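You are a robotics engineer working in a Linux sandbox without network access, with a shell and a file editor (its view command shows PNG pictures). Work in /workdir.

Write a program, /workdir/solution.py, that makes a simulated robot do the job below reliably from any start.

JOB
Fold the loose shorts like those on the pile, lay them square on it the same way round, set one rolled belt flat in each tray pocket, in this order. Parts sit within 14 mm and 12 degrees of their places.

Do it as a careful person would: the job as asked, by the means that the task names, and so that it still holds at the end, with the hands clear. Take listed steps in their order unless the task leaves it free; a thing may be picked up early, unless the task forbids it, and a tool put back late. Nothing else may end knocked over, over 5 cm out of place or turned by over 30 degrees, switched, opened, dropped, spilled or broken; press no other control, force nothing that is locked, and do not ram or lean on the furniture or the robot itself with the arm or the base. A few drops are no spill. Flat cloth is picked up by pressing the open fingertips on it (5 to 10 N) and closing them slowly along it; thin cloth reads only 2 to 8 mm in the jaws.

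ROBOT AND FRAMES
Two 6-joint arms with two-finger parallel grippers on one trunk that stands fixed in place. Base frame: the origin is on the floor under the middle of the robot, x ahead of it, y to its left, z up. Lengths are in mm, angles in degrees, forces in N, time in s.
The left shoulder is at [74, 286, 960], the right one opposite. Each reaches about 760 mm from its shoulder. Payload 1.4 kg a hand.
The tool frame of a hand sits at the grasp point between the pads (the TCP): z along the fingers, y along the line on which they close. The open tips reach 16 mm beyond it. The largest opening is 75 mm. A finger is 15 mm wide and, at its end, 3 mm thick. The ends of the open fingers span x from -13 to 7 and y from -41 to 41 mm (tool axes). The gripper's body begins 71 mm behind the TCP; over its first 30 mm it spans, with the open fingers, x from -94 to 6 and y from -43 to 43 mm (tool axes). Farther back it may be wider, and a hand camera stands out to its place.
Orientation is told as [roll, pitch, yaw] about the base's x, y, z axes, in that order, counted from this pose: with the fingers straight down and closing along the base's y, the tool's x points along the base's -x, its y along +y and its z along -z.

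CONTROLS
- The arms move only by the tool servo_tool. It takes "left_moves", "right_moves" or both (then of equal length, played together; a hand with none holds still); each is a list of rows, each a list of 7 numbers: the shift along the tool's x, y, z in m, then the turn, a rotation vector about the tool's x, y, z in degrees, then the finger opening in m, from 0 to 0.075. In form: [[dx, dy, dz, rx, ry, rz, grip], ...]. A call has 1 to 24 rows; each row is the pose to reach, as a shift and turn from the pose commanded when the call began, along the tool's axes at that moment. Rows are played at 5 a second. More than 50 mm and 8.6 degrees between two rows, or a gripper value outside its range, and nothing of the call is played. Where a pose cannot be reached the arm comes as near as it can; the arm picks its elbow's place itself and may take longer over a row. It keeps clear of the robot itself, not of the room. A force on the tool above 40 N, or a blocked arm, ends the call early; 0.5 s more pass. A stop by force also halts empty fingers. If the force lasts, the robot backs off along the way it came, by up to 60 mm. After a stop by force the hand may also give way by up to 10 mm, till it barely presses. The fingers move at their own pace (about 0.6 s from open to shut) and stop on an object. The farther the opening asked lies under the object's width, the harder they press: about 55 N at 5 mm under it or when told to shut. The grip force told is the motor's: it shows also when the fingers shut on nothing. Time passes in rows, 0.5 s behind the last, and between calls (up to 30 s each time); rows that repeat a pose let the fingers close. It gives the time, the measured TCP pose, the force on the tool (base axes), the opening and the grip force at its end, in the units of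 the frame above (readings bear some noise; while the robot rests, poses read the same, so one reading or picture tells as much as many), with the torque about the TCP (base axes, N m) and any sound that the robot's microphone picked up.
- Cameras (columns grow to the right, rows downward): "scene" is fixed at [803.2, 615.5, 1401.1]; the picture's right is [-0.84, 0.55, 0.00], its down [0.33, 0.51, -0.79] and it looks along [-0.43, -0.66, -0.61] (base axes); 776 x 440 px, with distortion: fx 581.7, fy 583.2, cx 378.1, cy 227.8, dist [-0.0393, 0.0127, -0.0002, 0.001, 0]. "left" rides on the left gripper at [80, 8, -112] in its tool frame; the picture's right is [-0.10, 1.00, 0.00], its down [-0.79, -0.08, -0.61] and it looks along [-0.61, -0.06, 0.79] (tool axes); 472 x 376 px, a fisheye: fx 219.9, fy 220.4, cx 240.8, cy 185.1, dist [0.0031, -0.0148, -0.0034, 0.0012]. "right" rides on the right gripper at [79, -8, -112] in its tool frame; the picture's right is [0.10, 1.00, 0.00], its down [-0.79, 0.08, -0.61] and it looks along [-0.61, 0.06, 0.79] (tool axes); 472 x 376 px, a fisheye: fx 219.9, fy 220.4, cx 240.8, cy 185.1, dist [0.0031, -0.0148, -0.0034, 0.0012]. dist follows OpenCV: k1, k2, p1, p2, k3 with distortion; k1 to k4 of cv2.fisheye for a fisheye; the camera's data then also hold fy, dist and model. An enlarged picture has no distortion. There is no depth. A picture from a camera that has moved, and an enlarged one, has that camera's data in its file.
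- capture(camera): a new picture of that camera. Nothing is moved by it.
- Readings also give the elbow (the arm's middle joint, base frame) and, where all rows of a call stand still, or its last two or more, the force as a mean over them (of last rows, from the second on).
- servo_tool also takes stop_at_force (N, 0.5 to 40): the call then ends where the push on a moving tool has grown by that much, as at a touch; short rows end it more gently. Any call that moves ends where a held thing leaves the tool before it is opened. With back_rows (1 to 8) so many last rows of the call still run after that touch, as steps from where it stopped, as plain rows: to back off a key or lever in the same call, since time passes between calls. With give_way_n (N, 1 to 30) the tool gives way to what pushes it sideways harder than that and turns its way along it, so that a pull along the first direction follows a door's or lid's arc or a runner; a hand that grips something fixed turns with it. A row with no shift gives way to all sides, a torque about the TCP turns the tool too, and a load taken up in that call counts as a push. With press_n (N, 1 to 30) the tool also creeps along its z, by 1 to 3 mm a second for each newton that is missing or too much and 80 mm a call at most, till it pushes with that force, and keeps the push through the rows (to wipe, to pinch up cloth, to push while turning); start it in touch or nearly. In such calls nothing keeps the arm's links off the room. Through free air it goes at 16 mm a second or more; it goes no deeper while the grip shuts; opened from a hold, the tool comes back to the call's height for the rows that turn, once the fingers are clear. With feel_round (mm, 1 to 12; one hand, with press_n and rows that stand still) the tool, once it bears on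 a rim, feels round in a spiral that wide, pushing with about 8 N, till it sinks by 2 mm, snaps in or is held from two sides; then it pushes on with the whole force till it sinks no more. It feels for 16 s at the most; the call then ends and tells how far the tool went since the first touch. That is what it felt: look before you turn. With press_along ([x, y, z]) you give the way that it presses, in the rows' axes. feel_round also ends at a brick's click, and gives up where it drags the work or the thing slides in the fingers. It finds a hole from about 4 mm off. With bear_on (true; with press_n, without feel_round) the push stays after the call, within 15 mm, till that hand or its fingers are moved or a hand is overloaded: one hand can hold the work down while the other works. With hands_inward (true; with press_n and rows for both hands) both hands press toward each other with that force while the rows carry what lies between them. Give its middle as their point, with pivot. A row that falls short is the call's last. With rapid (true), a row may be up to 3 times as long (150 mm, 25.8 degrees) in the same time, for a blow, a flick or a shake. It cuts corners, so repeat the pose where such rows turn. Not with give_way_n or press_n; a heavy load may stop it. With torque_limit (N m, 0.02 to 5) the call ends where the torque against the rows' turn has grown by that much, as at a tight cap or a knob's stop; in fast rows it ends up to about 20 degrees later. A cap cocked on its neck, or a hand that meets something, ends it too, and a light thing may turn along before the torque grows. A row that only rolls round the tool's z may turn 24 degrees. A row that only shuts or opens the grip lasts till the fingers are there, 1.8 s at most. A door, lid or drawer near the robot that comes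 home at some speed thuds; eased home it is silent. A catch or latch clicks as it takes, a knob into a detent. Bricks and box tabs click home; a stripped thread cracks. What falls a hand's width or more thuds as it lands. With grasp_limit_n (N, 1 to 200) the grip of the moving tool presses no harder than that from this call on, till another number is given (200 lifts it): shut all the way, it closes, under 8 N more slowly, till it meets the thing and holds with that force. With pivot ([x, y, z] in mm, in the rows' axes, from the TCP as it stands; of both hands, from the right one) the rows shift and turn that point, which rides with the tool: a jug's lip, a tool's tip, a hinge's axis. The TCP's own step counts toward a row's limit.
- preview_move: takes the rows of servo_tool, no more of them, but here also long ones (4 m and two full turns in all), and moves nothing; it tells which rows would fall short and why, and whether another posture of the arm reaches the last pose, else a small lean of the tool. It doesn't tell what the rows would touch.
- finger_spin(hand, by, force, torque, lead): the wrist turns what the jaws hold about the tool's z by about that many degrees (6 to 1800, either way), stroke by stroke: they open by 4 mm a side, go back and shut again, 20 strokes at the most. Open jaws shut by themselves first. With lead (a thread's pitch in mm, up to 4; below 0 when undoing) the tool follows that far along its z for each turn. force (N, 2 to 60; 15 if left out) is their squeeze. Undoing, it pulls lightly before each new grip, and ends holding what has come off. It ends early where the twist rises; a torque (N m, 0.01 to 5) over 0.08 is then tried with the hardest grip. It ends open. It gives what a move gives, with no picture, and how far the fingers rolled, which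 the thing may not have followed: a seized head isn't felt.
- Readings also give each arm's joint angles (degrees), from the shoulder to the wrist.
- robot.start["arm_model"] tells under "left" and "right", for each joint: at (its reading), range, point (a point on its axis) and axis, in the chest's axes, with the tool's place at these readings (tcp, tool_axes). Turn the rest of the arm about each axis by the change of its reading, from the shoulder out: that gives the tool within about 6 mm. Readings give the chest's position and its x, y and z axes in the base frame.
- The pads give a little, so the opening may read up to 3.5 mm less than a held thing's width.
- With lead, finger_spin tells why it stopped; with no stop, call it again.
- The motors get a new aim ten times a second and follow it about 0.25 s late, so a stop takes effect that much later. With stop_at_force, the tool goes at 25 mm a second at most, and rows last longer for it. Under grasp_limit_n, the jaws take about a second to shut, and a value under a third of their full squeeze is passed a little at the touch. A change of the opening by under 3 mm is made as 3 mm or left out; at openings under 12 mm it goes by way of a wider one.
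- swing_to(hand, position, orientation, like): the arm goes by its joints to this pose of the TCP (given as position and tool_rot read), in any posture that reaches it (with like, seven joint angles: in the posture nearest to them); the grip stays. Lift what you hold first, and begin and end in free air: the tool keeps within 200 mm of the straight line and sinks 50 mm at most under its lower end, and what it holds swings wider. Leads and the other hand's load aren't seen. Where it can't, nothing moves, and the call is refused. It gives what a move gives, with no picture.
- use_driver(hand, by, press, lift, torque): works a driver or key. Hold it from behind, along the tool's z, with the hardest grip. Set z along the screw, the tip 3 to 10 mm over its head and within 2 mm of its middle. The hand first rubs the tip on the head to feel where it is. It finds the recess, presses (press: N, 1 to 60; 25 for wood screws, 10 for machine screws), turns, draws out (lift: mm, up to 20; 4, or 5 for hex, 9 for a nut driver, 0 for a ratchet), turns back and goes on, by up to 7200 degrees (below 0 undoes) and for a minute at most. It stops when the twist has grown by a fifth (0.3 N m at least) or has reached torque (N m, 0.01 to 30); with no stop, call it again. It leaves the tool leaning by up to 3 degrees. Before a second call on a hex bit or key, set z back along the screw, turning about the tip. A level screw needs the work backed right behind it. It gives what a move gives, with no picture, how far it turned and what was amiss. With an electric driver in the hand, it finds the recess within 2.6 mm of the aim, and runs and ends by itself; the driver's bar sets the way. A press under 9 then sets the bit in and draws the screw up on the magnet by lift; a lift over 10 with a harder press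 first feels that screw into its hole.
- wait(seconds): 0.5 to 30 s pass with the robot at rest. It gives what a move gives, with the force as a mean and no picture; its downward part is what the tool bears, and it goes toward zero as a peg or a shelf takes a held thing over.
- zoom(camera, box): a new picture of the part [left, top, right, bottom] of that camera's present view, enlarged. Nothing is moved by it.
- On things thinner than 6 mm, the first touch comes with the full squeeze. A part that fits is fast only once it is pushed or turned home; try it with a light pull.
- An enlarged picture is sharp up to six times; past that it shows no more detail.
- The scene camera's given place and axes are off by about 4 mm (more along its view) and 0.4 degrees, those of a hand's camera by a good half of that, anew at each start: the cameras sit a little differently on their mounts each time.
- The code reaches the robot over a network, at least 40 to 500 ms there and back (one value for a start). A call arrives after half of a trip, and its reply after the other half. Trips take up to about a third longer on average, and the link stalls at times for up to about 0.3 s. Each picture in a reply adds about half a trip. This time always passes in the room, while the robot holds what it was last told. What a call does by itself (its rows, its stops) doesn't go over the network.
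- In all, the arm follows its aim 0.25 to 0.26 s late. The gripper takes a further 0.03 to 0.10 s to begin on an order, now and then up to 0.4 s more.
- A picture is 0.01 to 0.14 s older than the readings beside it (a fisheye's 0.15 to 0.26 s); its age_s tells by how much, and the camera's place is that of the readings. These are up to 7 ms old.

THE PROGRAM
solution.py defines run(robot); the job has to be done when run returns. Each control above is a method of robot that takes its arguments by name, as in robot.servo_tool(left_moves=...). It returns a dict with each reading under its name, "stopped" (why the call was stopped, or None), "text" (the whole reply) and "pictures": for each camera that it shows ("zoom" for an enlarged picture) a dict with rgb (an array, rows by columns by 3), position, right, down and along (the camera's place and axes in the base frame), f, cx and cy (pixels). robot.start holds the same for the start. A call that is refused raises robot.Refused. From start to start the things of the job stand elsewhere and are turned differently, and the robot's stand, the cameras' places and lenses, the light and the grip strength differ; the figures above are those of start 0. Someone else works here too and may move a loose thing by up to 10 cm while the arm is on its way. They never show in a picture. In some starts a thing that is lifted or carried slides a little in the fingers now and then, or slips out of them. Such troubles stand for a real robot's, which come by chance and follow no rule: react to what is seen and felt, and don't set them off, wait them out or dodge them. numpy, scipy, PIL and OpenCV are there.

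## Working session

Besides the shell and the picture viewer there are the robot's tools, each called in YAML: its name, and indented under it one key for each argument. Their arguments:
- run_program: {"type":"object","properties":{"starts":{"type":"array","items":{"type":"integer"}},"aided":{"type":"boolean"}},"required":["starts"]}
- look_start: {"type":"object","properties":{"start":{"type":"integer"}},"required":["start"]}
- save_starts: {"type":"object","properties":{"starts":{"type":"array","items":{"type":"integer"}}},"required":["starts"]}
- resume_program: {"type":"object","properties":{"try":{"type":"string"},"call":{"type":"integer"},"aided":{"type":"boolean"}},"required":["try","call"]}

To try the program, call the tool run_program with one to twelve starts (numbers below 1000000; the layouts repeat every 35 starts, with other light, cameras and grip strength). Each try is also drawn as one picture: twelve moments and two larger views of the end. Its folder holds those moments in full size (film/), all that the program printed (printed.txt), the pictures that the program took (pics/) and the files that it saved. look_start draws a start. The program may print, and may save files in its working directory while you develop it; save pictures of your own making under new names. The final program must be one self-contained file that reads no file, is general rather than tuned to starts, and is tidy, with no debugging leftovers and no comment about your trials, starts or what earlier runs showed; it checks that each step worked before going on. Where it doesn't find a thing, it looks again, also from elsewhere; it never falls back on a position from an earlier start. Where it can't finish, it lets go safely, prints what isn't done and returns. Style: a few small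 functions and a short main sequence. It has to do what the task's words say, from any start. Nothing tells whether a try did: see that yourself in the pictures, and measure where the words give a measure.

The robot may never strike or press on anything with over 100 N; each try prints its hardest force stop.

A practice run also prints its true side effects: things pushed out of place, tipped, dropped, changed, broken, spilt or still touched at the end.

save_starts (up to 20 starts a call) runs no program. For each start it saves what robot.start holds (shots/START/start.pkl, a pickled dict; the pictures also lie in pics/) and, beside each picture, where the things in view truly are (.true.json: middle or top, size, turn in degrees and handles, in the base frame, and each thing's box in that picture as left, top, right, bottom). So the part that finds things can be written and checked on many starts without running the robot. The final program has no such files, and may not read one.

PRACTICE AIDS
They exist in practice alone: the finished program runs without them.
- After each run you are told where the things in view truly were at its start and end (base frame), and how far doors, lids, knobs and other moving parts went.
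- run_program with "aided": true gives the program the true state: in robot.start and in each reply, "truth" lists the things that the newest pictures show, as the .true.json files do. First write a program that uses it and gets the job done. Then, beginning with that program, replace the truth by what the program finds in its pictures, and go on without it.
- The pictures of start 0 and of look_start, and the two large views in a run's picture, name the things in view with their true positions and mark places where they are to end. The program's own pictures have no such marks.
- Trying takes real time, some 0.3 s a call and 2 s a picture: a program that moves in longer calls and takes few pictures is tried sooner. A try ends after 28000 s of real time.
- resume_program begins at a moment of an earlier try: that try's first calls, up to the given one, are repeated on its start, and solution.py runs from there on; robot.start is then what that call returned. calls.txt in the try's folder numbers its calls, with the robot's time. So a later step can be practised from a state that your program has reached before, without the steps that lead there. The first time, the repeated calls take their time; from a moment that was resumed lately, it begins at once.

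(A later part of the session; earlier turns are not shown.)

```bash
cd /workdir; cp -r src src_099; ls; ls runs | tail -30; for s in 158 189; do echo == $s; cat runs/099_start$s/out.txt | head -120; done
```

```text
__pycache__
an1.py
an2.py
an3.py
an4.py
an5.py
cam.py
coll.py
design.py
dev.py
e1.py
e10.py
e11.py
e12.py
e13.py
e14.py
e15.py
e16.py
e17.py
e18.py
e19.py
e2.py
e20.py
e21.py
e22.py
e23.py
e24.py
e25.py
e26.py
e27.py
e28.py
e29.py
e3.py
e30.py
e31.py
e32.py
e33.py
e34.py
e35.py
e36.py
e37.py
e38.py
e39.py
e4.py
e40.py
e5.py
e6.py
e7.py
e8.py
e9.py
ed1.py
ed2.py
ed3.py
ed4.py
ed5.py
ed6.py
ev.py
fe.py
fh.py
final_097.py
fv.py
hv.py
kin.py
lay.py
lg.sh
lib0.py
lib1.py
mk.py
mk.sh
mkposes.py
mont.py
mv.py
off.py
or.py
or2.py
ov.py
pics
pv.py
reach.py
runs
sh.sh
shots
sm.sh
solution.py
src
src_061
src_063
src_064
src_075
src_077
src_078
src_088
src_092
src_093
src_094
src_095
src_096
src_099
start0
sv.py
t1.py
t10.py
t11.py
t12.py
t13.py
t14.py
t15.py
t16.py
t17.py
t18.py
t19.py
t2.py
t20.py
t21.py
t22.py
t23.py
t24.py
t25.py
t26.py
t27.py
t28.py
t29.py
t3.py
t30.py
t31.py
t32.py
t33.py
t34.py
t35.py
t36.py
t37.py
t38.py
t39.py
t4.py
t40.py
t41.py
t42.py
t42b.py
t43.py
t44.py
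t45.py
t46.py
t47.py
t48.py
t49.py
t5.py
t50.py
t51.py
t52.py
t53.py
t54.py
t55.py
t56.py
t57.py
t6.py
t60.py
t61.py
t62.py
t63.py
t64.py
t65.py
t66.py
t67.py
t68.py
t69.py
t7.py
t70.py
t71.py
t72.py
t73.py
t74.py
t75.py
t76.py
t77.py
t78.py
t79.py
t8.py
t80.py
t81.py
t82.py
t83.py
t84.py
t85.py
t9.py
tows.pkl
tows2.pkl
tr.py
tv.py
v
var.sh
vw.py
x1.py
x10.py
x11.py
x12.py
x13.py
x13.tpl
x14.py
x15.py
x16.py
x2.py
x3.py
x4.py
x5.py
x6.py
x7.py
x8.py
x9.py
096_start145
096_start146
096_start154
096_start165
096_start179
097_start210
097_start212
097_start217
097_start218
097_start220
097_start221
097_start223
097_start225
097_start227
097_start229
097_start232
097_start239
099_start151
099_start152
099_start153
099_start156
099_start158
099_start160
099_start162
099_start163
099_start164
099_start167
099_start168
099_start189
100_start221
== 158
== survey t 0 real 1
== find_cloth t 112.7 real 137
== clear_table t 149.1 real 154
160 share_below ( right ([ 225.6 -155.5  776.4] R) 75 .. 776.0 <function is_belt at 0x7f0854c09440>) -> 1.0
   !! 162.3 servo_tool None ["right hand out of reach, approached as far as the arm can: row 2 (row 2: the arm would meet the robot's body; short by 20.0 mm and 0.0 degrees)"]
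178 share_below ( right ([ 225.7 -155.6  776.4] R) 75 .. 776.0 <function is_belt at 0x7f0854c09440>) -> 1.0
   !! 180.5 servo_tool None ["right hand out of reach, approached as far as the arm can: row 2 (row 2: the arm would meet the robot's body; short by 18.0 mm and 0.0 degrees)"]
197 share_below ( right ([ 225.4 -155.   776.4] R) 75 .. 776.0 <function is_belt at 0x7f0854c09440>) -> 1.0
   !! 198.8 servo_tool None ["right hand out of reach, approached as far as the arm can: row 2 (row 2: the arm would meet the robot's body; short by 19.0 mm and 0.0 degrees)"]
215 share_below ( right ([ 225.2 -155.6  776.4] R) 75 .. 776.0 <function is_belt at 0x7f0854c09440>) -> 1.0
   !! 217.0 servo_tool None ["right hand out of reach, approached as far as the arm can: row 2 (row 2: the arm would meet the robot's body; short by 18.0 mm and 0.0 degrees)"]
233 share_below ( right ([ 225.6 -155.7  776.4] R) 75 .. 776.0 <function is_belt at 0x7f0854c09440>) -> 1.0
   !! 235.3 servo_tool None ["right hand out of reach, approached as far as the arm can: row 2 (row 2: the arm would meet the robot's body; short by 22.0 mm and 0.0 degrees)"]
251 share_below ( right ([ 225.9 -155.6  776.4] R) 75 .. 776.0 <function is_belt at 0x7f0854c09440>) -> 1.0
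   !! 253.4 servo_tool None ["right hand out of reach, approached as far as the arm can: row 2 (row 2: the arm would meet the robot's body; short by 20.0 mm and 0.0 degrees)"]
Traceback (most recent call last):
  File "solution.py", line 1691, in steps
    mark(rig,world,f.__name__);f(rig,world)
                               ~^^^^^^^^^^^
  File "solution.py", line 984, in clear_table
    raise Trouble('a belt could not be set aside')
<run_path>.Trouble: a belt could not be set aside

== 189
== survey t 0 real 1
== find_cloth t 91.8 real 134
== clear_table t 124.7 real 150
134 share_below ( right ([262.9 -29.3 777.2] R) 75 .. 776.0 <function is_belt at 0x7fb1c5475440>) -> 1.0
156 share_below ( right ([260.  -33.4 777.2] R) 75 .. 776.0 <function is_belt at 0x7fb1c5475440>) -> 1.0
185 share_below ( right ([363.4  83.6 776.4] R) 75 .. 776.0 <function is_belt at 0x7fb1c5475440>) -> 1.0
217 share_below ( right ([503.  -74.4 776.4] R) 75 .. 776.0 <function is_belt at 0x7fb1c5475440>) -> 1.0
250 share_below ( right ([293.3 249.5 775.2] R) 75 .. 776.0 <function is_belt at 0x7fb1c5475440>) -> 1.0
287 share_below ( right ([632.1  38.5 761.6] R) 34 .. 751.0 <function is_tray at 0x7fb1c54754e0>) -> 1.0
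== take_corner t 310.5 real 282
346 pinch ( left [573.8 538.9 740. ] R 36) -> True
      w 2.3 30.2
== draw_out t 347.1 real 451
== narrow t 359.4 real 532
364 find_loose_corner ( ) -> ([380.  28. 740.] 78.0)
== catch_corner t 378.9 real 657
383 find_loose_corner ( ) -> (None 0)
403 find_loose_corner ( ) -> (None 0)
423 find_loose_corner ( ) -> ([408.  36. 740.] 38.1)
439 pinch ( right [412.2  46.8 740. ] R 36) -> True
      w 2.2 2.5
== lay_out t 439.4 real 939
== take_spine t 456.7 real 1024
474 find_spine ( ) -> ([690.  195.2 740. ] [373.9 203.  740. ] 0.2)
493 pinch ( right [373.9 203.  740. ] R 75) -> True
      w 0.0 2.2
511 pinch ( right [373.9 196.  740. ] R 72) -> True
      w 0.0 4.9
530 pinch ( left [690.  195.2 740. ] R 65) -> True
      w 5.0 4.9
== fold_along t 529.8 real 1265
== take_middle t 545.7 real 1351
     sc 5 l e=[-1.1 -0.1  0.4] F=[-1.3 -2.2  2.2] T=-3.3 r e=[-1.   0.8  1.3] F=[-2.  -1.4  1.2] T=-0.3
   !! 568.1 servo_tool stopped in row 9 (left hand): the force on the tool passed its limit at 40 N (the readings are from after the stop); the commanded pose is now the measured one []
     sc 8 l e=[0. 0. 0.] F=[ 1.   0.5 -0.4] T=0.0 r e=[0. 0. 0.] F=[ 3.3  0.4 -0.6] T=0.0
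     sc 3 l e=[-0.   2.9 -1.3] F=[ 1.5  2.3 -0.8] T=0.0 r e=[ 3.4 -4.5 -1.8] F=[-4.3 -3.3  2.1] T=0.0
573 scoop ( {left:([427.6 378.6 741. ] R) right:([468.1 122.3 739. ] R)} 45 36) -> None
      w 5.8 3.1
     sc 5 r e=[-1.3  0.3  0.3] F=[-4.4 -4.3  4.3] T=-4.8
     sc 8 r e=[ 3.9 -0.2  0.8] F=[-1.8 -5.1  5.4] T=-8.0
595 scoop ( {right:([468.1 122.3 739. ] R)} 45 41) -> None
      w 5.8 2.3
     sc 5 r e=[-2.7  0.4  1.1] F=[-5.  -2.1  2. ] T=-2.0
     sc 8 r e=[ 0.8 -0.6  0.7] F=[-5.5 -4.5  2.4] T=-5.1
618 scoop ( {right:([468.1 122.3 739. ] R)} 45 46) -> None
      w 5.8 3.1
== fold_across t 617.7 real 1657
== take_packet t 631.9 real 1722
646 lie_of (..) -> ([413.8 937.5 740. ] 6.6 [277.5 313.9])
656 lie_of (..) -> ([508.4 164.4 740. ] 10.2 [334.5 305.8])
     sc 5 l e=[-1.  -0.1 -2.9] F=[-0.6  0.   1.5] T=-2.8
     sc 8 l e=[-26.8  -4.3  -6. ] F=[-20.8   3.9  29.5] T=-2.8
     sc 3 l e=[-26.8  -4.4  -8.9] F=[-14.5   1.9  18.5] T=-2.8
     sc 3 l e=[-26.6  -4.4 -11.9] F=[-10.    1.7  11.9] T=-2.8
675 scoop ( {left:([361.3 212.1 743. ] R)} 70 8) -> None
      w 3.2 0.0
== tow t 674.7 real 1772
turn expected -62.8 seen -72.8 rigid -76.5 [525.3 672.2 810. ]
turn expected -46.8 seen -53.8 rigid -60.2 [506.7 814.6 810. ]
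turn expected -31.2 seen -23.2 rigid -26.8 [428.1 914.4 810. ]
turn expected -9.6 seen -17.6 rigid -10.2 [335.  934.8 810. ]
== leave_packet t 711.1 real 1969
711 lie_of (..) -> ([413.8 937.5 740. ] 6.6 [277.5 313.9])
729 lie_of (..) -> ([414.9 935.2 740. ] 1.7 [335.2 319.7])
TROUBLE the shorts do not lie square on the pile
RESULT centre [8, 13, 23] corners [[-114, 128, 18], [-174, -66, 7], [104, -129, -13], [142, 99, 25]] own [[113, -117, -13], [8, -157, 12], [62, -99, 47], [161, -13, 8]] neck [132, 55, 37] 821.0 0.3 [413.0, 927.0, 764.0] -82.0
== fill_tray t 732.4 real 2000
740 share_below ( right ([ 650.3 -146.6  763.2] R) 34 .. 751.0 <function is_tray at 0x7fb1c54754e0>) -> 1.0
770 share_below ( right ([494.   66.9 764.4] R) 34 .. 751.0 <function is_tray at 0x7fb1c54754e0>) -> 1.0
802 share_below ( right ([ 506.  -540.6  774.4] R) 75 .. 776.0 <function is_belt at 0x7fb1c5475440>) -> 1.0
836 share_below ( right ([ 503.  -457.3  775.2] R) 75 .. 776.0 <function is_belt at 0x7fb1c5475440>) -> 1.0
868 share_below ( right ([ 506.  -375.9  775.8] R) 75 .. 776.0 <function is_belt at 0x7fb1c5475440>) -> 1.0
898 share_below ( right ([ 507.8 -291.1  776.4] R) 75 .. 776.0 <function is_belt at 0x7fb1c5475440>) -> 1.0
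928 raised_belts ( ) -> ()
== end t 948.8 real 2160
```

```bash
cd /workdir; cat src/c_parts.py
```

```text
# ---------------------------------------------------------------- the table

CORNERS = np.array([[1, 1, 0], [1, -1, 0], [-1, -1, 0], [-1, 1, 0]])
SEAM = np.array([[30, 215], [-100, 245], [-180, 278], [-330, 325], [-480, 325]])  # from the waist's middle, with room
REACHES = (655, 690)  # from an arm's base to a belt: with ease, and at most


class World:
    """What is known of the table and the things on it."""
    edge = free = None  # the x of the table's near edge; where on BENCH it is free
    belts = tray = home = None  # the belts' tops; the tray's (middle, heading) now and at first
    heap = pile = pile_area = pile_outline = None  # the loose shorts and the pile
    waist = spine = half = packet = tow = None  # what each step of the folding leaves for the next


def square(middle, heading, half):
    return at(middle) + half * CORNERS @ turn('z', heading).T


def distances(point):
    return np.hypot(BENCH.x - point[0], BENCH.y - point[1])


def cheapest(costs, allowed, z):
    best = np.unravel_index(np.where(allowed, costs, np.inf).argmin(), costs.shape)
    return np.array([BENCH.x[best], BENCH.y[best], z])


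def aim(hand, point, distance):
    """A pose with the fingers pointing at the point, from as nearly above as the arm gets."""
    rotations = [tool(hand.bearing(point), tilt) for tilt in range(10, 70, 5)]
    poses = [(point - distance * rotation[:, 2], rotation) for rotation in rotations]
    return next((pose for pose in poses if hand.shortfall(*pose) + hand.stretch(*pose) < 3), None) or aim(
        hand, at(hand.base + 0.9 * (point - hand.base), point[2]), distance)


def peek(rig, hand, point, distance=170):
    rig.move({hand: aim(hand, point, distance)}, hold=1)
    return rig.look(hand)


def search(rig, point, distances):
    """Views of a point from the right hand, then of the table from the scene camera and from the hand."""
    for distance in distances:
        yield peek(rig, rig.right, point, distance)
    rig.rest(*rig.hands)
    yield rig.look()
    for y in (-500, -300, -100, 100):
        yield peek(rig, rig.right, at((520, y)), 330)


def vote(views, z, test):
    """Where on a level plane most views, the nearer ones counting more, pass a colour test."""
    passed = total = 1e-30
    for view in views:
        *colours, seen = BENCH.sample(view, z)
        weight = seen * (1 if view.hand else 16) / np.hypot(distances(view.eye), view.eye[2] - z) ** 4
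        passed, total = passed + weight * test(*colours), total + weight
    return (passed - 1e-30) / total


def is_wood(light, red, yellow):
    return (red + yellow > -0.13) & (red < 0.09) & (abs(yellow) < 0.13) & (light > -0.6)


def is_cloth(light, red, yellow):
    """Clearly bluer than grey, or a paler sheen right beside that."""
    blue = -red - yellow
    typical = np.median(np.r_[blue[(blue > 0.52) & (light > -1.6)], 0.65])
    sure = opened((cv2.blur(blue, (3, 3)) > 0.75 * typical) & (yellow < -0.15), 2)
    return (cv2.dilate(sure.astype(np.uint8), disc(4)) > 0) & (blue > 0.45 * typical)


def sight_tray(views, near):
    """The tray's middle and heading; of its four like headings, the one nearest to near."""
    trays = [tray for view in views for tray in find_trays(view)]
    if not trays:
        return None
    middle = gather([place for place, _ in trays], 10)[0]
    turns = [heading for place, heading in trays if apart(place, middle) < 15]
    heading = np.degrees(np.angle(np.exp(4j * np.radians(turns)).sum())) / 4
    return middle, near + wrap(heading - near, 90)


def map_table(world, views):
    """Where the table is free, or will be once the belts, the tray and the heap are moved."""
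    wood = vote(views, TABLE + 8, is_wood) > 0.6
    rows = wood[:, (BENCH.y[0] > -200) & (BENCH.y[0] < 500)].mean(1)
    world.edge = BENCH.x[np.argmax(rows > 0.5), 0]
    cloth = opened(vote(views, TABLE + 8, is_cloth) > 0.3, 10)
    loose = BENCH.fill(square(*world.tray, 90)) | (BENCH.clearance(~cloth) < 40)
    for belt in world.belts:
        loose |= distances(belt) < 45
    taken = ~(wood | loose) & (BENCH.x > world.edge + 20)
    taken &= opened(taken, 4) | (BENCH.clearance(~loose) > 30)
    taken = cv2.morphologyEx(taken.astype(np.uint8), cv2.MORPH_CLOSE, np.ones((1, 101), np.uint8))
    world.free = ~closed(taken, 12) & (BENCH.x > world.edge + 20) & (BENCH.y > BENCH.y.min())


def survey(rig, world):
    """Calibrate the arms and cameras on the belts and the tray, and map the table."""
    rig.move({hand: (None, None, 0) for hand in rig.hands})
    rig.rest(*rig.hands)
    views = [rig.look()]
    things = find_belts(views[0]) + [middle for middle, _ in find_trays(views[0])]
    middle = np.median(things, axis=0) if things else at((500, 0))
    for hand in rig.hands[::-1]:
        views += tour(rig, hand, middle)
    for y in (middle[1] - 250, -650):
        place = np.array([400, y, 1080])
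        rig.move({rig.right: (place, tool(rig.right.bearing(place), 0))})
        views.append(rig.look(rig.right))
    world.belts = fit_views(rig, views, [(70, 8), (24, 3), (14, 1.5)])
    world.tray = world.home = sight_tray(views, 0)
    if len(world.belts) < 4 or not world.tray:
        raise Trouble('the four belts and the tray were not all found')
    map_table(world, views)


def filling_place(hand, world):
    """Where the tray can be filled: at home, or a straight push short of it. Gives the push too."""
    middle, heading = world.home
    pushes = sorted(heading + 90 * np.arange(-2, 3), key=lambda push: abs(wrap(push - hand.bearing(middle))))[:2]
    for reach, short, push in product(REACHES, [0, *range(20, 200, 5)], pushes):
        place = middle - short * way(push)
        if (max(map(hand.radius, square(place, heading, 36))) < reach + 12 * (short == 0)
                and (short == 0 or world.free[BENCH.fill(square(place, heading, 80))].all())):
            return place, push
    raise Trouble('the tray stands out of reach')


def tray_spot(hand, world, area):
    """Where the tray can wait beside the area, or None."""
    if not area[BENCH.fill(square(*world.tray, 78))].any():
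        return world.tray
    room = cv2.erode((world.free & ~area).astype(np.uint8), np.ones((81, 81), np.uint8)) > 0
    room &= (abs(BENCH.y - world.waist[1] + 350) < 150) & (distances(hand.base) < 715)
    if room.any():
        costs = distances(hand.base) - 5 * np.minimum(BENCH.clearance(room), 16)
        return cheapest(costs, room, TABLE), world.tray[1] - wrap(world.tray[1], 90)


def belt_spots(hand, world, barred, reach):
    """Where the belts in the barred part of the table can wait outside it, or None."""
    radii, room = distances(hand.base), BENCH.clearance(world.free)
    beside = BENCH.clearance(~barred)
    usable = (room > 50) & (beside > 30) & (radii > 280) & (radii < reach)
    places, spots = list(world.belts), {}
    for i in sorted(range(4), key=lambda i: hand.radius(places[i])):
        if beside[tuple(BENCH.cells(places[i])[::-1])] < 26:
            allowed = usable & np.all([distances(place) > 82 for place in places[:i] + places[i + 1:]], axis=0)
            if not allowed.any():
                return None
            places[i] = spots[i] = cheapest(radii - 0.4 * BENCH.y - 5 * np.minimum(room, 68), allowed, BELT_TOP)
    return spots


def lay_area(waist, margin=0):
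    """The table that the spread shorts take up, with a margin on their right for the hand."""
    right = SEAM * [1, -1] - margin * np.outer([0.4, 0.6, 1, 1, 1], [0, 1])
    return BENCH.fill(np.r_[SEAM, right[::-1]] + waist[:2])


def plan_table(hand, world):
    """Choose where the shorts are spread out. Gives the waiting places of the tray and the belts."""
    fixed = ~world.free & (BENCH.x > world.edge + 110)
    for y in range(int(np.clip(world.pile[1] - 470, 0, 120)), 201, 10):
        world.waist = at((690 + 0.075 * y, y))
        if (lay_area(world.waist, 30) & fixed & (BENCH.y < y)).sum() < 25:
            break
    trays = [world.home, (filling_place(hand, world)[0], world.home[1])]
    for margin, reach in product((45, 20, 0), REACHES):
        spot = tray_spot(hand, world, lay_area(world.waist, margin))
        if spot:
            barred = np.any([BENCH.fill(square(*tray, 92)) for tray in trays + [spot]], axis=0)
            barred |= lay_area(world.waist, margin + 20) | (BENCH.y > world.waist[1])
            spots = belt_spots(hand, world, barred, reach)
            if spots is not None:
                return spot, spots
    raise Trouble('there is no room to spread out the shorts')


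# ---------------------------------------------------------------- handling the belts and the tray

def strain(hand, world, pose):
    """Zero for a pose in reach that keeps the hand off the robot's base and its camera off the things."""
    camera, wrist = pose[0] + pose[1] @ CAMERA, pose[0] - 200 * pose[1][:, 2]
    crowded = camera[2] < TABLE + 58 and (any(apart(belt, camera) < 60 for belt in world.belts)
                                          or not world.free[distances(camera) < 35].all())
    return (max(0, hand.shortfall(*pose) - 2) + hand.stretch(pose[0] + 65 * UP, pose[1]) / 10
            + max(0, 205 - min(wrist[0], camera[0])) + max(0, TABLE + (58 if crowded else 20) - camera[2]))


def lower(rig, hand, pose, opening=None, fully=True):
    """Come down on a pose from straight above; fully, also by what the joints' friction holds back."""
    position, rotation = pose
    if not rig.move({hand: [(position + 65 * UP, rotation, opening), (position + 24 * UP, None)]}, hold=1):
        return False
    rig.settle(hand, within=1.5)
    arrived = rig.move({hand: pose}, rows=3, hold=1)
    above = hand.pose()[0][2] - position[2]
    if arrived and fully and above > 3:
        hand.trim[2] -= min(above, 10)
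        return rig.move({hand: pose}, rows=2, hold=1)
    return arrived


def rise(rig, hand, height=65, opening=None):
    """Open or shut the fingers, then go straight up."""
    if opening is not None:
        rig.move({hand: (None, None, opening)})
    risen = rig.move({hand: (hand.goal[0] + height * UP, None)}, rows=3)
    hand.trim = np.zeros(3)
    return risen


def share_below(rig, hand, pose, opening, area, z, test):
    """Hover over a pose and look: how much of an area the thing that is to be taken still fills."""
    rig.move({hand: (pose[0] + 65 * UP, pose[1], opening)}, hold=1)
    *colours, seen = BENCH.sample(rig.look(hand), z)
    return (test(*colours) & area & seen).sum() / max(1, (area & seen).sum())


def sight_belt(rig, world, index):
    """Look for one belt from above its last known place, then from farther off."""
    others = world.belts[:index] + world.belts[index + 1:]
    for view in search(rig, world.belts[index], (170, 320)):
        found = [belt for belt in find_belts(view) if all(apart(belt, other) > 30 for other in others)]
        if found:
            return min(found, key=lambda belt: apart(belt, world.belts[index]))
    raise Trouble('a belt was lost from sight')


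def belt_grip(hand, world, top, tilt):
    """(strain, pose) of the easiest grip on a flat belt at that tilt."""
    grips = []
    for swing in (0, -45, 45, -90, 90):
        heading = hand.bearing(top) + swing
        pose = tips_at(top + 5 * way(heading) - 15 * UP, tool(heading, tilt))
        grips.append((strain(hand, world, pose) + abs(swing) / 45, pose))
        if grips[0][0] == 0 or hand.radius(top) > 400:
            break
    return min(grips, key=lambda grip: grip[0])


def belt_poses(hand, world, start, goal):
    """Poses for taking a belt and setting it down, as like in tilt as can be."""
    tilts = np.arange(0, 56, 5)
    picks, places = ([belt_grip(hand, world, top, tilt) for tilt in tilts] for top in (start, goal))
    costs = [[3 * (pick[0] + place[0]) for place in places] for pick in picks]
    costs += abs(tilts[:, None] - tilts) + 0.1 * abs(tilts - 30)
    i, j = np.unravel_index(costs.argmin(), costs.shape)
    return picks[i][1], places[j][1]


def carry_belt(rig, hand, world, index, goal):
    """One try at setting a belt down with its top at the goal."""
    pick, place = belt_poses(hand, world, world.belts[index], goal)
    if share_below(rig, hand, pick, 75, distances(world.belts[index]) < 22, BELT_TOP, is_belt) < 0.4:
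        return
    held = lower(rig, hand, pick) and rise(rig, hand, opening=0) and 46 < hand.width < 62
    if held:
        held = lower(rig, hand, place) and 46 < hand.width < 62
        world.belts[index] = goal if held else at(hand.pose()[0], BELT_TOP)
    rise(rig, hand, opening=63 if held and goal[2] > BELT_TOP else 75)
    if not held:
        rig.rest(hand)


def set_aside(rig, hand, world, index):
    """Carry a belt to free table that both hands reach easily."""
    room = BENCH.clearance(world.free & ~BENCH.fill(square(*world.tray, 90)))
    for other in world.belts:
        room = np.minimum(room, distances(other) - 30)
    reaches = np.maximum(distances(rig.left.base), distances(rig.right.base))
    carry_belt(rig, hand, world, index, cheapest(reaches, (room > 70) & (BENCH.x > 400), BELT_TOP))


def over_tray(world, index):
    return abs((world.belts[index] - world.tray[0]) @ turn('z', world.tray[1]))[:2].max() < 85


def bring_belt(rig, world, index, goal):
    """Find a belt afresh and, unless it is at the goal, try once to carry it there. Tells whether it was."""
    for _ in range(3):
        known, world.belts[index] = world.belts[index], sight_belt(rig, world, index)
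        if apart(world.belts[index], known) < 12:
            break
    if goal[2] == BELT_TOP and apart(world.belts[index], goal) < 12:
        return True
    if rig.right.radius(world.belts[index]) > REACHES[1]:
        rig.rest(rig.right)
        set_aside(rig, rig.left, world, index)
        rig.rest(rig.left)
    elif goal[2] > BELT_TOP and over_tray(world, index):  # it leans on a wall, and comes flat only on the table
        set_aside(rig, rig.right, world, index)
    else:
        carry_belt(rig, rig.right, world, index, goal)
    return False


def check_tray(rig, world):
    """Look for the tray till it is seen where it was last known. Gives that view."""
    for _ in range(4):
        looks = ((view, sight_tray([view], world.tray[1])) for view in search(rig, world.tray[0], (300, 380)))
        view, tray = next((look for look in looks if look[1]), (None, None))
        if tray is None:
            break
        known, world.tray = world.tray, tray
        if apart(known[0], tray[0]) < 12:
            return view
    raise Trouble('the tray was lost from sight')


def tray_poses(hand, world, goal):
    """Poses for holding the tray by a wall or a divider, where it stands and at the goal."""
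    options = []
    for quarter in range(0, 360, 90):
        if abs(wrap(world.tray[1] + quarter - hand.bearing(world.tray[0]))) < 70:
            for side, tilt in product((0, 73, -73), range(25, 56, 5)):
                poses = [tips_at(at(middle, TABLE + 9) + turn('z', heading + quarter) @ [-38, side, 0],
                                 tool(heading + quarter, tilt)) for middle, heading in (world.tray, goal)]
                options.append((sum(strain(hand, world, pose) for pose in poses) + abs(side) / 40 + tilt / 50, poses))
    return min(options, key=lambda option: option[0])[1]


def move_tray(rig, world, goal):
    """Carry the empty tray till it is seen at the goal."""
    hand = rig.right
    for _ in range(6):
        check_tray(rig, world)
        if apart(world.tray[0], goal[0]) < 8 and abs(world.tray[1] - goal[1]) < 5:
            return
        pick, place = tray_poses(hand, world, goal)
        if share_below(rig, hand, pick, 34, BENCH.fill(square(*world.tray, 68)), TABLE + 11, is_tray) < 0.75:
            continue
        held = lower(rig, hand, pick) and rise(rig, hand, opening=0) and hand.width > 0.5
        if held:
            held = lower(rig, hand, place)
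            world.tray = at(goal[0] + hand.pose()[0] - place[0]), goal[1]
        rise(rig, hand, opening=30)
        if not held:
            rig.rest(hand)
    raise Trouble('the tray could not be moved')


def push_tray(rig, world, heading):
    """Slide the filled tray along the heading to its home, with the open fingers on its near wall."""
    hand, ends = rig.right, [world.tray[0] - 95 * way(heading), world.home[0] - 80 * way(heading)]
    options = [[tips_at(at(end, TABLE + 6), tool(heading, tilt)) for end in ends] for tilt in range(25, 56, 5)]
    start, end = min(options, key=lambda poses: sum(strain(hand, world, pose) for pose in poses))
    if lower(rig, hand, start, 75) and rig.move({hand: end}, step=10, hold=1):
        rig.settle(hand)
        rig.move({hand: (end[0] - 15 * way(heading), None)}, rows=2)
        world.tray = world.home
    rise(rig, hand)


def clear_table(rig, world):
    """Set the belts and the tray aside, to make room for the shorts."""
    spot, spots = plan_table(rig.right, world)
    for index, goal in spots.items():
        if not any(bring_belt(rig, world, index, goal) for _ in range(6)):
            raise Trouble('a belt could not be set aside')
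    if spot is not world.tray:
        move_tray(rig, world, spot)
    rig.rest(rig.right)


def check_pockets(rig, world):
    """Look at the tray. Gives its empty pockets and the indices of the belts that are in none."""
    found = find_belts(check_tray(rig, world), BELT_TOP + 4)
    pockets, axes = [at(pocket, BELT_TOP + 4) for pocket in square(*world.tray, 36)], turn('z', world.tray[1])
    seated = [pocket for pocket in pockets if any(abs((belt - pocket) @ axes).max() < 10 for belt in found)]
    gaps = np.reshape([apart(belt, pocket) for belt in world.belts for pocket in seated], (4, -1))
    matches = dict(zip(*linear_sum_assignment(gaps)))
    for index, pocket in matches.items():
        world.belts[index] = seated[pocket]
    return [pocket for pocket in pockets if not any(pocket is other for other in seated)], set(range(4)) - set(matches)


def raised_belts(rig, world):
    """The belts in the tray that stand higher than the others, as views from left and right show."""
    hand, eyes, places = rig.right, [], []
    position, rotation = aim(hand, world.tray[0], 270)
    for side in (-1, 1):
        rig.move({hand: (position + 130 * side * rotation[:, 1] - 20 * way(hand.bearing(position)), rotation)}, hold=1)
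        view = rig.look(hand)
        found = find_belts(view, BELT_TOP + 4)
        eyes.append(view.eye)
        places.append([next((top for top in found if apart(top, belt) < 25), np.nan * UP) for belt in world.belts])
    base = eyes[1] - eyes[0]
    heights = np.subtract(*places) @ base / (base @ base) * (eyes[0][2] - BELT_TOP)
    return np.flatnonzero(heights > np.sort(heights)[1] + 4.5).tolist()


def fill_tray(rig, world):
    """Bring the tray back and set a belt flat in each pocket, the far ones first."""
    hand = rig.right
    place, heading = filling_place(hand, world)
    move_tray(rig, world, (place, world.home[1]))
    for _ in range(16):
        empty, loose = check_pockets(rig, world)
        raised = [] if empty else raised_belts(rig, world)
        if empty:
            index = max(loose, key=lambda i: (over_tray(world, i), hand.radius(world.belts[i])))
            bring_belt(rig, world, index, max(empty, key=hand.radius))
        elif raised:
            set_aside(rig, hand, world, raised[0])
        else:
            break
    else:
        raise Trouble('not every pocket has its belt')
    for _ in range(3):
        if (world.home[0] - world.tray[0]) @ way(heading) > 12:
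            push_tray(rig, world, heading)
            check_tray(rig, world)
    rig.rest(hand)
```

```bash
cd /workdir; ls -d runs/*_start{18,53,88,123,158,193,228} 2>/dev/null; cat src/a_core.py
```

```text
runs/007_start18
runs/058_start18
runs/060_start18
runs/061_start18
runs/062_start18
runs/063_start18
runs/064_start18
runs/075_start18
runs/076_start18
runs/077_start18
runs/085_start18
runs/095_start88
runs/099_start158
"""Fold the shorts, lay them on the pile, then set one belt in each tray pocket.

Lengths are in mm, angles in degrees and forces in N, all in the base frame.
"""
from itertools import product

import cv2
import numpy as np
from scipy.interpolate import CubicSpline
from scipy.optimize import least_squares, linear_sum_assignment
from scipy.spatial.transform import Rotation

TABLE = 740.0
UP = np.array([0.0, 0.0, 1.0])
DOWN = np.diag([-1.0, 1.0, -1.0])
TIP = 16.0  # from the TCP to the fingertips
CAMERA = np.array([80, 0, -112])  # in the tool frame


class Trouble(Exception):
    """A step that could not be done."""


# ---------------------------------------------------------------- geometry

def turn(axis, angle):
    return Rotation.from_euler(axis, angle, degrees=True).as_matrix()


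def spin(vector):
    return Rotation.from_rotvec(vector, degrees=True).as_matrix()


def twist(matrix):
    return Rotation.from_matrix(matrix).as_rotvec(degrees=True)


def frame(position, rotation):
    return np.vstack([np.c_[rotation, position], [0, 0, 0, 1]])


def way(heading):
    """The level unit vector of a heading."""
    return np.array([np.cos(np.radians(heading)), np.sin(np.radians(heading)), 0.0])


def heading_of(vector):
    return np.degrees(np.arctan2(vector[1], vector[0]))


def wrap(angle, period=360):
    return (angle + period / 2) % period - period / 2


def at(point, z=TABLE):
    return np.array([point[0], point[1], z], float)


def apart(a, b):
    return np.hypot(a[0] - b[0], a[1] - b[1])


def tool(heading, tilt, roll=0):
    """Fingers down, then tilted forward along the heading and rolled."""
    return turn('z', heading) @ turn('y', -tilt) @ DOWN @ turn('z', roll)


def tips_at(point, rotation):
    """The pose that puts the lowest edge of the shut fingertips at the point."""
    return point - TIP * rotation[:, 2] + 3 * abs(rotation[2, 0]) * UP, rotation


# ---------------------------------------------------------------- arms

class Arm:
    """Kinematics of one arm, with the errors of its readings."""
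    STIFFNESS = np.radians([80, 80, 80, 10, 10, 10])  # N m per degree
    MARGINS = np.array([[3, 3, 25, 4, 8, 3], [-3, -3, -6, -4, -8, -3]]).T

    def __init__(self, model, chest):
        used = [i for i, (low, high) in enumerate(model['range']) if high > low]
        self.used, self.zero = used, np.array(model['at'])[used]
        self.limits = np.array(model['range'])[used] + self.MARGINS
        self.points = np.array(model['point'])[used] + chest
        self.axes = np.array(model['axis'])[used]
        self.axes /= np.linalg.norm(self.axes, axis=1)[:, None]
        self.screws = np.zeros((6, 4, 4))
        self.screws[:, :3, :3] = np.cross(np.eye(3), self.axes[:, None])
        self.screws[:, :3, 3] = np.cross(self.points, self.axes)
        self.tool = frame(np.add(model['tcp'], chest), spin(twist(np.transpose(model['tool_axes']))))
        self.errors = np.zeros(15)  # joint offsets, joint sag per N m, shift of the whole arm

    @property
    def base(self):
        return self.points[0] + self.errors[12:]

    def forward(self, q):
        """Tool frame, joint axes and points on them, for one or many postures."""
        a = np.radians(q - self.zero)[..., None, None]
        links = np.eye(4) + np.sin(a) * self.screws + (1 - np.cos(a)) * (self.screws @ self.screws)
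        for i in range(1, 6):
            links[..., i, :, :] = links[..., i - 1, :, :] @ links[..., i, :, :]
        axes = (links[..., :3, :3] @ self.axes[..., None])[..., 0]
        points = (links[..., :3, :3] @ self.points[..., None])[..., 0] + links[..., :3, 3]
        return links[..., 5, :, :] @ self.tool, axes, points

    def weight_torques(self, q):
        pose, axes, points = self.forward(q)
        joints = np.moveaxis(points, -2, 0)
        masses = [(2, (joints[1] + joints[2]) / 2, 1.3), (3, (joints[2] + joints[3]) / 2, 1.0),
                  (4, joints[4], 0.45), (6, (pose @ [6, 0, -110, 1])[..., :3], 0.86)]
        return sum((np.arange(6) < carriers) * -9.81e-3 * kg
                   * np.cross(axes, middle[..., None, :] - points)[..., 2]
                   for carriers, middle, kg in masses)

    def play(self, q):
        """How far the joints truly lie from their readings."""
        return self.errors[:6] + self.errors[6:12] * self.weight_torques(q)

    def correction(self, q):
        """The transform from poses as read to true poses."""
        change = self.forward(q + self.play(q))[0] @ np.linalg.inv(self.forward(q)[0])
        return frame(self.errors[12:], np.eye(3)) @ change

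    def solve(self, position, rotation, q):
        """True joint angles at the position, turned as near to the rotation as the limits allow."""
        low, high = (self.limits + self.play(q)[:, None]).T
        q, position = np.clip(q, low, high), position - self.errors[12:]
        for _ in range(60):
            pose, axes, points = self.forward(q)
            miss = np.r_[position - pose[:3, 3], 25 * np.radians(twist(rotation @ pose[:3, :3].T))]
            jacobian = np.r_[np.cross(axes, pose[:3, 3] - points).T, 25 * axes.T]
            free = np.ones(6, bool)
            for _ in range(3):
                part = jacobian * free
                step = np.degrees(np.linalg.solve(part.T @ part + 20 * np.eye(6), part.T @ miss))
                free &= ~((q <= low) & (step < 0) | (q >= high) & (step > 0))
            q, before = np.clip(q + step / max(1, abs(step).max() / 10), low, high), q
            if abs(q - before).max() < 0.05:
                break
        return q

    def command(self, q, push):
        """The pose to order so that the arm stands at q and pushes down with that force, clear of its stand."""
        pose, axes, points = self.forward(q)
        lever = (pose @ [0, 0, TIP, 1])[:3] - points
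        bend = -push * np.cross(axes, lever)[:, 2] / 1000 / self.STIFFNESS
        pose = self.forward(q - self.play(q) + bend)[0]
        x, _, z, _ = pose @ [*CAMERA, 1]
        pose[0, 3] += max(0, min(194 - x, 3 * (895 - z)))
        return pose

    def bearing(self, point):
        return heading_of(point[:2] - self.base[:2])

    def radius(self, point):
        return apart(point, self.base)

    def posture(self, position, rotation):
        facing = self.bearing(position) * self.axes[0, 2]
        return self.solve(position, rotation, np.array([facing, 30, 70, 40, 90, 0]))

    def shortfall(self, position, rotation):
        """How far a pose is out of reach, in mm plus degrees."""
        pose = self.forward(self.posture(position, rotation))[0]
        return (np.linalg.norm(pose[:3, 3] + self.errors[12:] - position)
                + np.linalg.norm(twist(rotation @ pose[:3, :3].T)))

    def stretch(self, position, rotation):
        """By how many degrees the elbow is straighter than keeps the arm steady in the air."""
        return max(0, 52 - self.posture(position, rotation)[2])

    def tilt_for(self, point, least=10):
        """The outward tilt of the fingers that reaches a point on the table."""
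        radii, tilts = [330, 450, 510, 570, 630, 690, 730, 750], [-20, 0, 12, 25, 38, 52, 62, 74]
        return max(least, np.interp(self.radius(point), radii, tilts))


class Hand(Arm):
    """An arm with what it has been told."""

    def __init__(self, name, start):
        super().__init__(start['arm_model'][name], np.array(start['chest position']))
        self.name, self.side = name, 1 if name == 'left' else -1
        self.trim, self.load, self.grip = np.zeros(3), 0.0, 75.0
        self.read(start)
        self.restart()

    def read(self, reply):
        self.q = np.array(reply[self.name + '_joint angles'])[self.used]
        rotation = turn('xyz', reply[self.name + '_tool_rot']) @ DOWN
        self.reading = frame(reply[self.name + '_position'], rotation)
        self.width = reply[self.name + '_gripper_width']

    def pose(self):
        pose = self.correction(self.q) @ self.reading
        return pose[:3, 3], pose[:3, :3]

    def restart(self):
        """Plan on from where the hand stands."""
        self.goal, self.push, self.trim = self.pose(), 0.0, np.zeros(3)
        self.ordered = self.forward(self.q)[0]

    def lifted(self):
        """A place above the things on the table, drawn in if the elbow would be too straight there."""
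        position = at(self.goal[0], max(self.goal[0][2], 930))
        return position - min(3 * self.stretch(position, self.goal[1]), 60) * way(self.bearing(position))

    def rows(self, path):
        """servo_tool rows for a list of (position, rotation, opening, push)."""
        q, start, rows = self.q, self.ordered, []
        for position, rotation, grip, push in path:
            q = self.solve(position + self.trim, rotation, q)
            step = np.linalg.inv(self.ordered) @ self.command(q, push)
            shift, roll = step[:3, 3], twist(step[:3, :3])
            share = 1 / max(1, np.linalg.norm(shift) / 49.5, np.linalg.norm(roll) / 8.5)
            self.ordered = self.ordered @ frame(shift * share, spin(roll * share))
            row = np.linalg.inv(start) @ self.ordered
            rows.append([*(row[:3, 3] / 1000).tolist(), *twist(row[:3, :3]).tolist(), float(grip) / 1000])
            self.goal, self.grip, self.push = (position, rotation), grip, push
        return rows


def between(a, b, share):
    """A path point part of the way from a to b."""
    rotation = a[1] @ spin(twist(a[1].T @ b[1]) * share)
    return (a[0] + (b[0] - a[0]) * share, rotation, *(np.add(a[2:], np.subtract(b[2:], a[2:]) * share)))


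def waypoints(hand, targets, push):
    """Targets are (position, rotation[, opening]); None keeps the value before."""
    points = [(*hand.goal, hand.grip, hand.push)]
    for target in targets if isinstance(targets, list) else [targets]:
        given = (*target, None)[:3]
        points.append((*(old if new is None else np.asarray(new, float)
                         for old, new in zip(points[-1], given)), push - hand.load))
    return points


class Rig:
    """The robot: two hands and three cameras."""

    def __init__(self, robot):
        self.robot = robot
        self.left, self.right = self.hands = Hand('left', robot.start), Hand('right', robot.start)
        self.mounts = {name: np.zeros(6) for name in ('left', 'right', 'scene')}
        self.scores, self.wood = np.zeros(48), {}

    def call(self, control, **arguments):
        reply = getattr(self.robot, control)(**arguments)
        for hand in self.hands:
            if hand.name + '_position' in reply:
                hand.read(reply)
        return reply

    def move(self, targets, step=44, rows=1, hold=0, push=0, load=None):
        """Take each hand through its targets, in step. Tells whether all rows were played."""
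        for hand in targets:
            hand.load = hand.load if load is None else load
        points = [waypoints(hand, targets[hand], push) for hand in targets]
        path = []
        for start, end in zip(zip(*points), list(zip(*points))[1:]):
            count = max(max(np.linalg.norm(b[0] - a[0]) / step, np.linalg.norm(twist(a[1].T @ b[1])) / 7.8)
                        for a, b in zip(start, end))
            count = max(rows, int(np.ceil(count)))
            path += [[between(a, b, (i + 1) / count) for a, b in zip(start, end)] for i in range(count)]
        path += path[-1:] * hold
        for first in range(0, len(path), 24):
            part = zip(targets, zip(*path[first:first + 24]))
            reply = self.call('servo_tool', **{hand.name + '_moves': hand.rows(own) for hand, own in part})
            if reply['stopped'] or any('out of reach' in key for key in reply):
                for hand in targets:
                    hand.restart()
                return False
        return True

    def settle(self, *hands, within=2.0):
        """Order away what the soft joints leave between the hands and their goals."""
        for _ in range(3):
            misses = [hand.goal[0] - hand.pose()[0] for hand in hands]
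            if np.linalg.norm(misses, axis=1).max() < within:
                return
            for hand, miss in zip(hands, misses):
                hand.trim = np.clip(hand.trim + 0.8 * miss, -40, 40)
            self.move({hand: (None, None) for hand in hands}, rows=2)

    def swing(self, hand, q):
        """Go to true joint angles by the joints, which also renews the ordered pose."""
        pose = hand.command(q, 0)
        like = np.zeros(7)
        like[hand.used] = q
        angles = Rotation.from_matrix(pose[:3, :3] @ DOWN).as_euler('xyz', degrees=True)
        try:
            reply = self.call('swing_to', hand=hand.name, position=pose[:3, 3].tolist(),
                              orientation=angles.tolist(), like=like.tolist())
        except self.robot.Refused:
            return False
        hand.restart()
        if not reply['stopped']:
            goal = hand.forward(q)[0]
            hand.ordered, hand.goal = pose, (goal[:3, 3] + hand.errors[12:], goal[:3, :3])
        return not reply['stopped']

    def rest(self, *hands):
        """Lift the hands and swing them aside, out of each other's way."""
        self.move({hand: (hand.lifted(), None) for hand in hands}, load=0)
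        for hand in hands:
            heading = 45 if hand is self.left else -25
            pose = at(hand.base + 330 * way(heading), 1080), tool(heading, 25)
            if not self.swing(hand, hand.posture(*pose)):
                self.move({hand: pose})

    def look(self, hand=None):
        """A picture from a hand's camera or from the scene camera, taken once the arms are still."""
        name = hand.name if hand else 'scene'
        for _ in range(6):
            before = np.array([each.q for each in self.hands])
            self.call('wait', seconds=0.5)
            if abs(before - [each.q for each in self.hands]).max() < 1:
                break
        view = View(self, hand, self.call('capture', camera=name)['pictures'][name])
        if name not in self.wood:
            self.wood[name] = view.wood_colour()
        return view


# ---------------------------------------------------------------- pictures

class View:
    """A picture with its camera's corrected place."""

    def __init__(self, rig, hand, picture):
        self.rig, self.hand, self.name = rig, hand, hand.name if hand else 'scene'
        self.rgb, self.dist = picture['rgb'], picture.get('dist')
        self.fisheye = picture.get('model') == 'fisheye'
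        self.focus = np.array([picture['f'], picture.get('fy', picture['f'])])
        self.centre = np.array([picture['cx'], picture['cy']])
        self.told = frame(picture['position'], np.transpose([picture[key] for key in ('right', 'down', 'along')]))
        self.q, self.opening = (hand.q, hand.width) if hand else (None, None)
        self.correct()

    def correct(self):
        mount = self.rig.mounts[self.name]
        pose = self.told @ frame(mount[3:], spin(mount[:3]))
        if self.hand:
            pose = self.hand.correction(self.q) @ pose
        self.eye, self.axes = pose[:3, 3], pose[:3, :3]

    def bend(self, radius):
        """The lens's radial factor."""
        k = np.zeros(4) if self.dist is None else self.dist
        terms = k if self.fisheye else k[:2]
        return 1 + sum(term * radius ** (2 * i + 2) for i, term in enumerate(terms))

    def pixels(self, points):
        local = (np.asarray(points, float) - self.eye) @ self.axes
        side = np.hypot(local[..., 0], local[..., 1]) + 1e-9
        radius = np.arctan2(side, local[..., 2])
        radius = np.minimum(radius, 1.4) if self.fisheye else np.tan(np.minimum(radius, 1.1))
        return local[..., :2] * (radius * self.bend(radius) / side)[..., None] * self.focus + self.centre

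    def rays(self, pixels):
        flat = (np.asarray(pixels, float) - self.centre) / self.focus
        radius = seen = np.hypot(flat[..., 0], flat[..., 1]) + 1e-9
        for _ in range(6):
            radius = seen / self.bend(radius)
        angle = radius if self.fisheye else np.arctan(radius)
        local = np.concatenate([flat * (np.sin(angle) / seen)[..., None], np.cos(angle)[..., None]], -1)
        return local @ self.axes.T

    def on_plane(self, pixels, z=TABLE):
        rays = self.rays(pixels)
        return self.eye + rays * ((z - self.eye[2]) / np.minimum(rays[..., 2:], -0.05))

    def clear(self, pixels):
        """Which pixels lie in the picture and beside the camera's own gripper."""
        u, v = pixels[..., 0], pixels[..., 1]
        height, width = self.rgb.shape[:2]
        inside = (u > 2) & (v > 2) & (u < width - 3) & (v < height - 3)
        if not self.fisheye:
            return inside
        across = abs(u - self.centre[0] + 3 - self.hand.side * 0.1 * (v - 160))
        gap = 0.8 * self.opening
        finger = (v > 142) & (across < gap + np.minimum(16 + 0.8 * (v - 148), 118 - 0.6 * gap))
        opening = (v < 255) & (across < gap - 18)
        return inside & (np.hypot(u - self.centre[0], v - self.centre[1]) < 228) & (~finger | opening)

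    def logs(self):
        return np.log(cv2.GaussianBlur(self.rgb.astype(np.float32), (0, 0), 0.6) + 4)

    def wood_colour(self):
        """The colour of the bare table: the brighter part of what is seen in front of the robot."""
        x, y = np.meshgrid(np.arange(330, 800, 8.0), np.arange(-300, 600, 8.0))
        pixels = self.pixels(np.dstack([x, y, 0 * x + TABLE]))
        u, v = pixels[self.clear(pixels)].astype(int).T
        colours = self.logs()[v, u]
        light = colours.mean(1)
        return np.median(colours[light > np.percentile(light, 85) - 0.25], axis=0)

    def colours(self):
        """Lightness, redness and yellowness, each as a log ratio to the bare table."""
        red, green, blue = np.moveaxis(self.logs() - self.rig.wood[self.name], 2, 0)
        return (red + green + blue) / 3, red - green, green - blue
```

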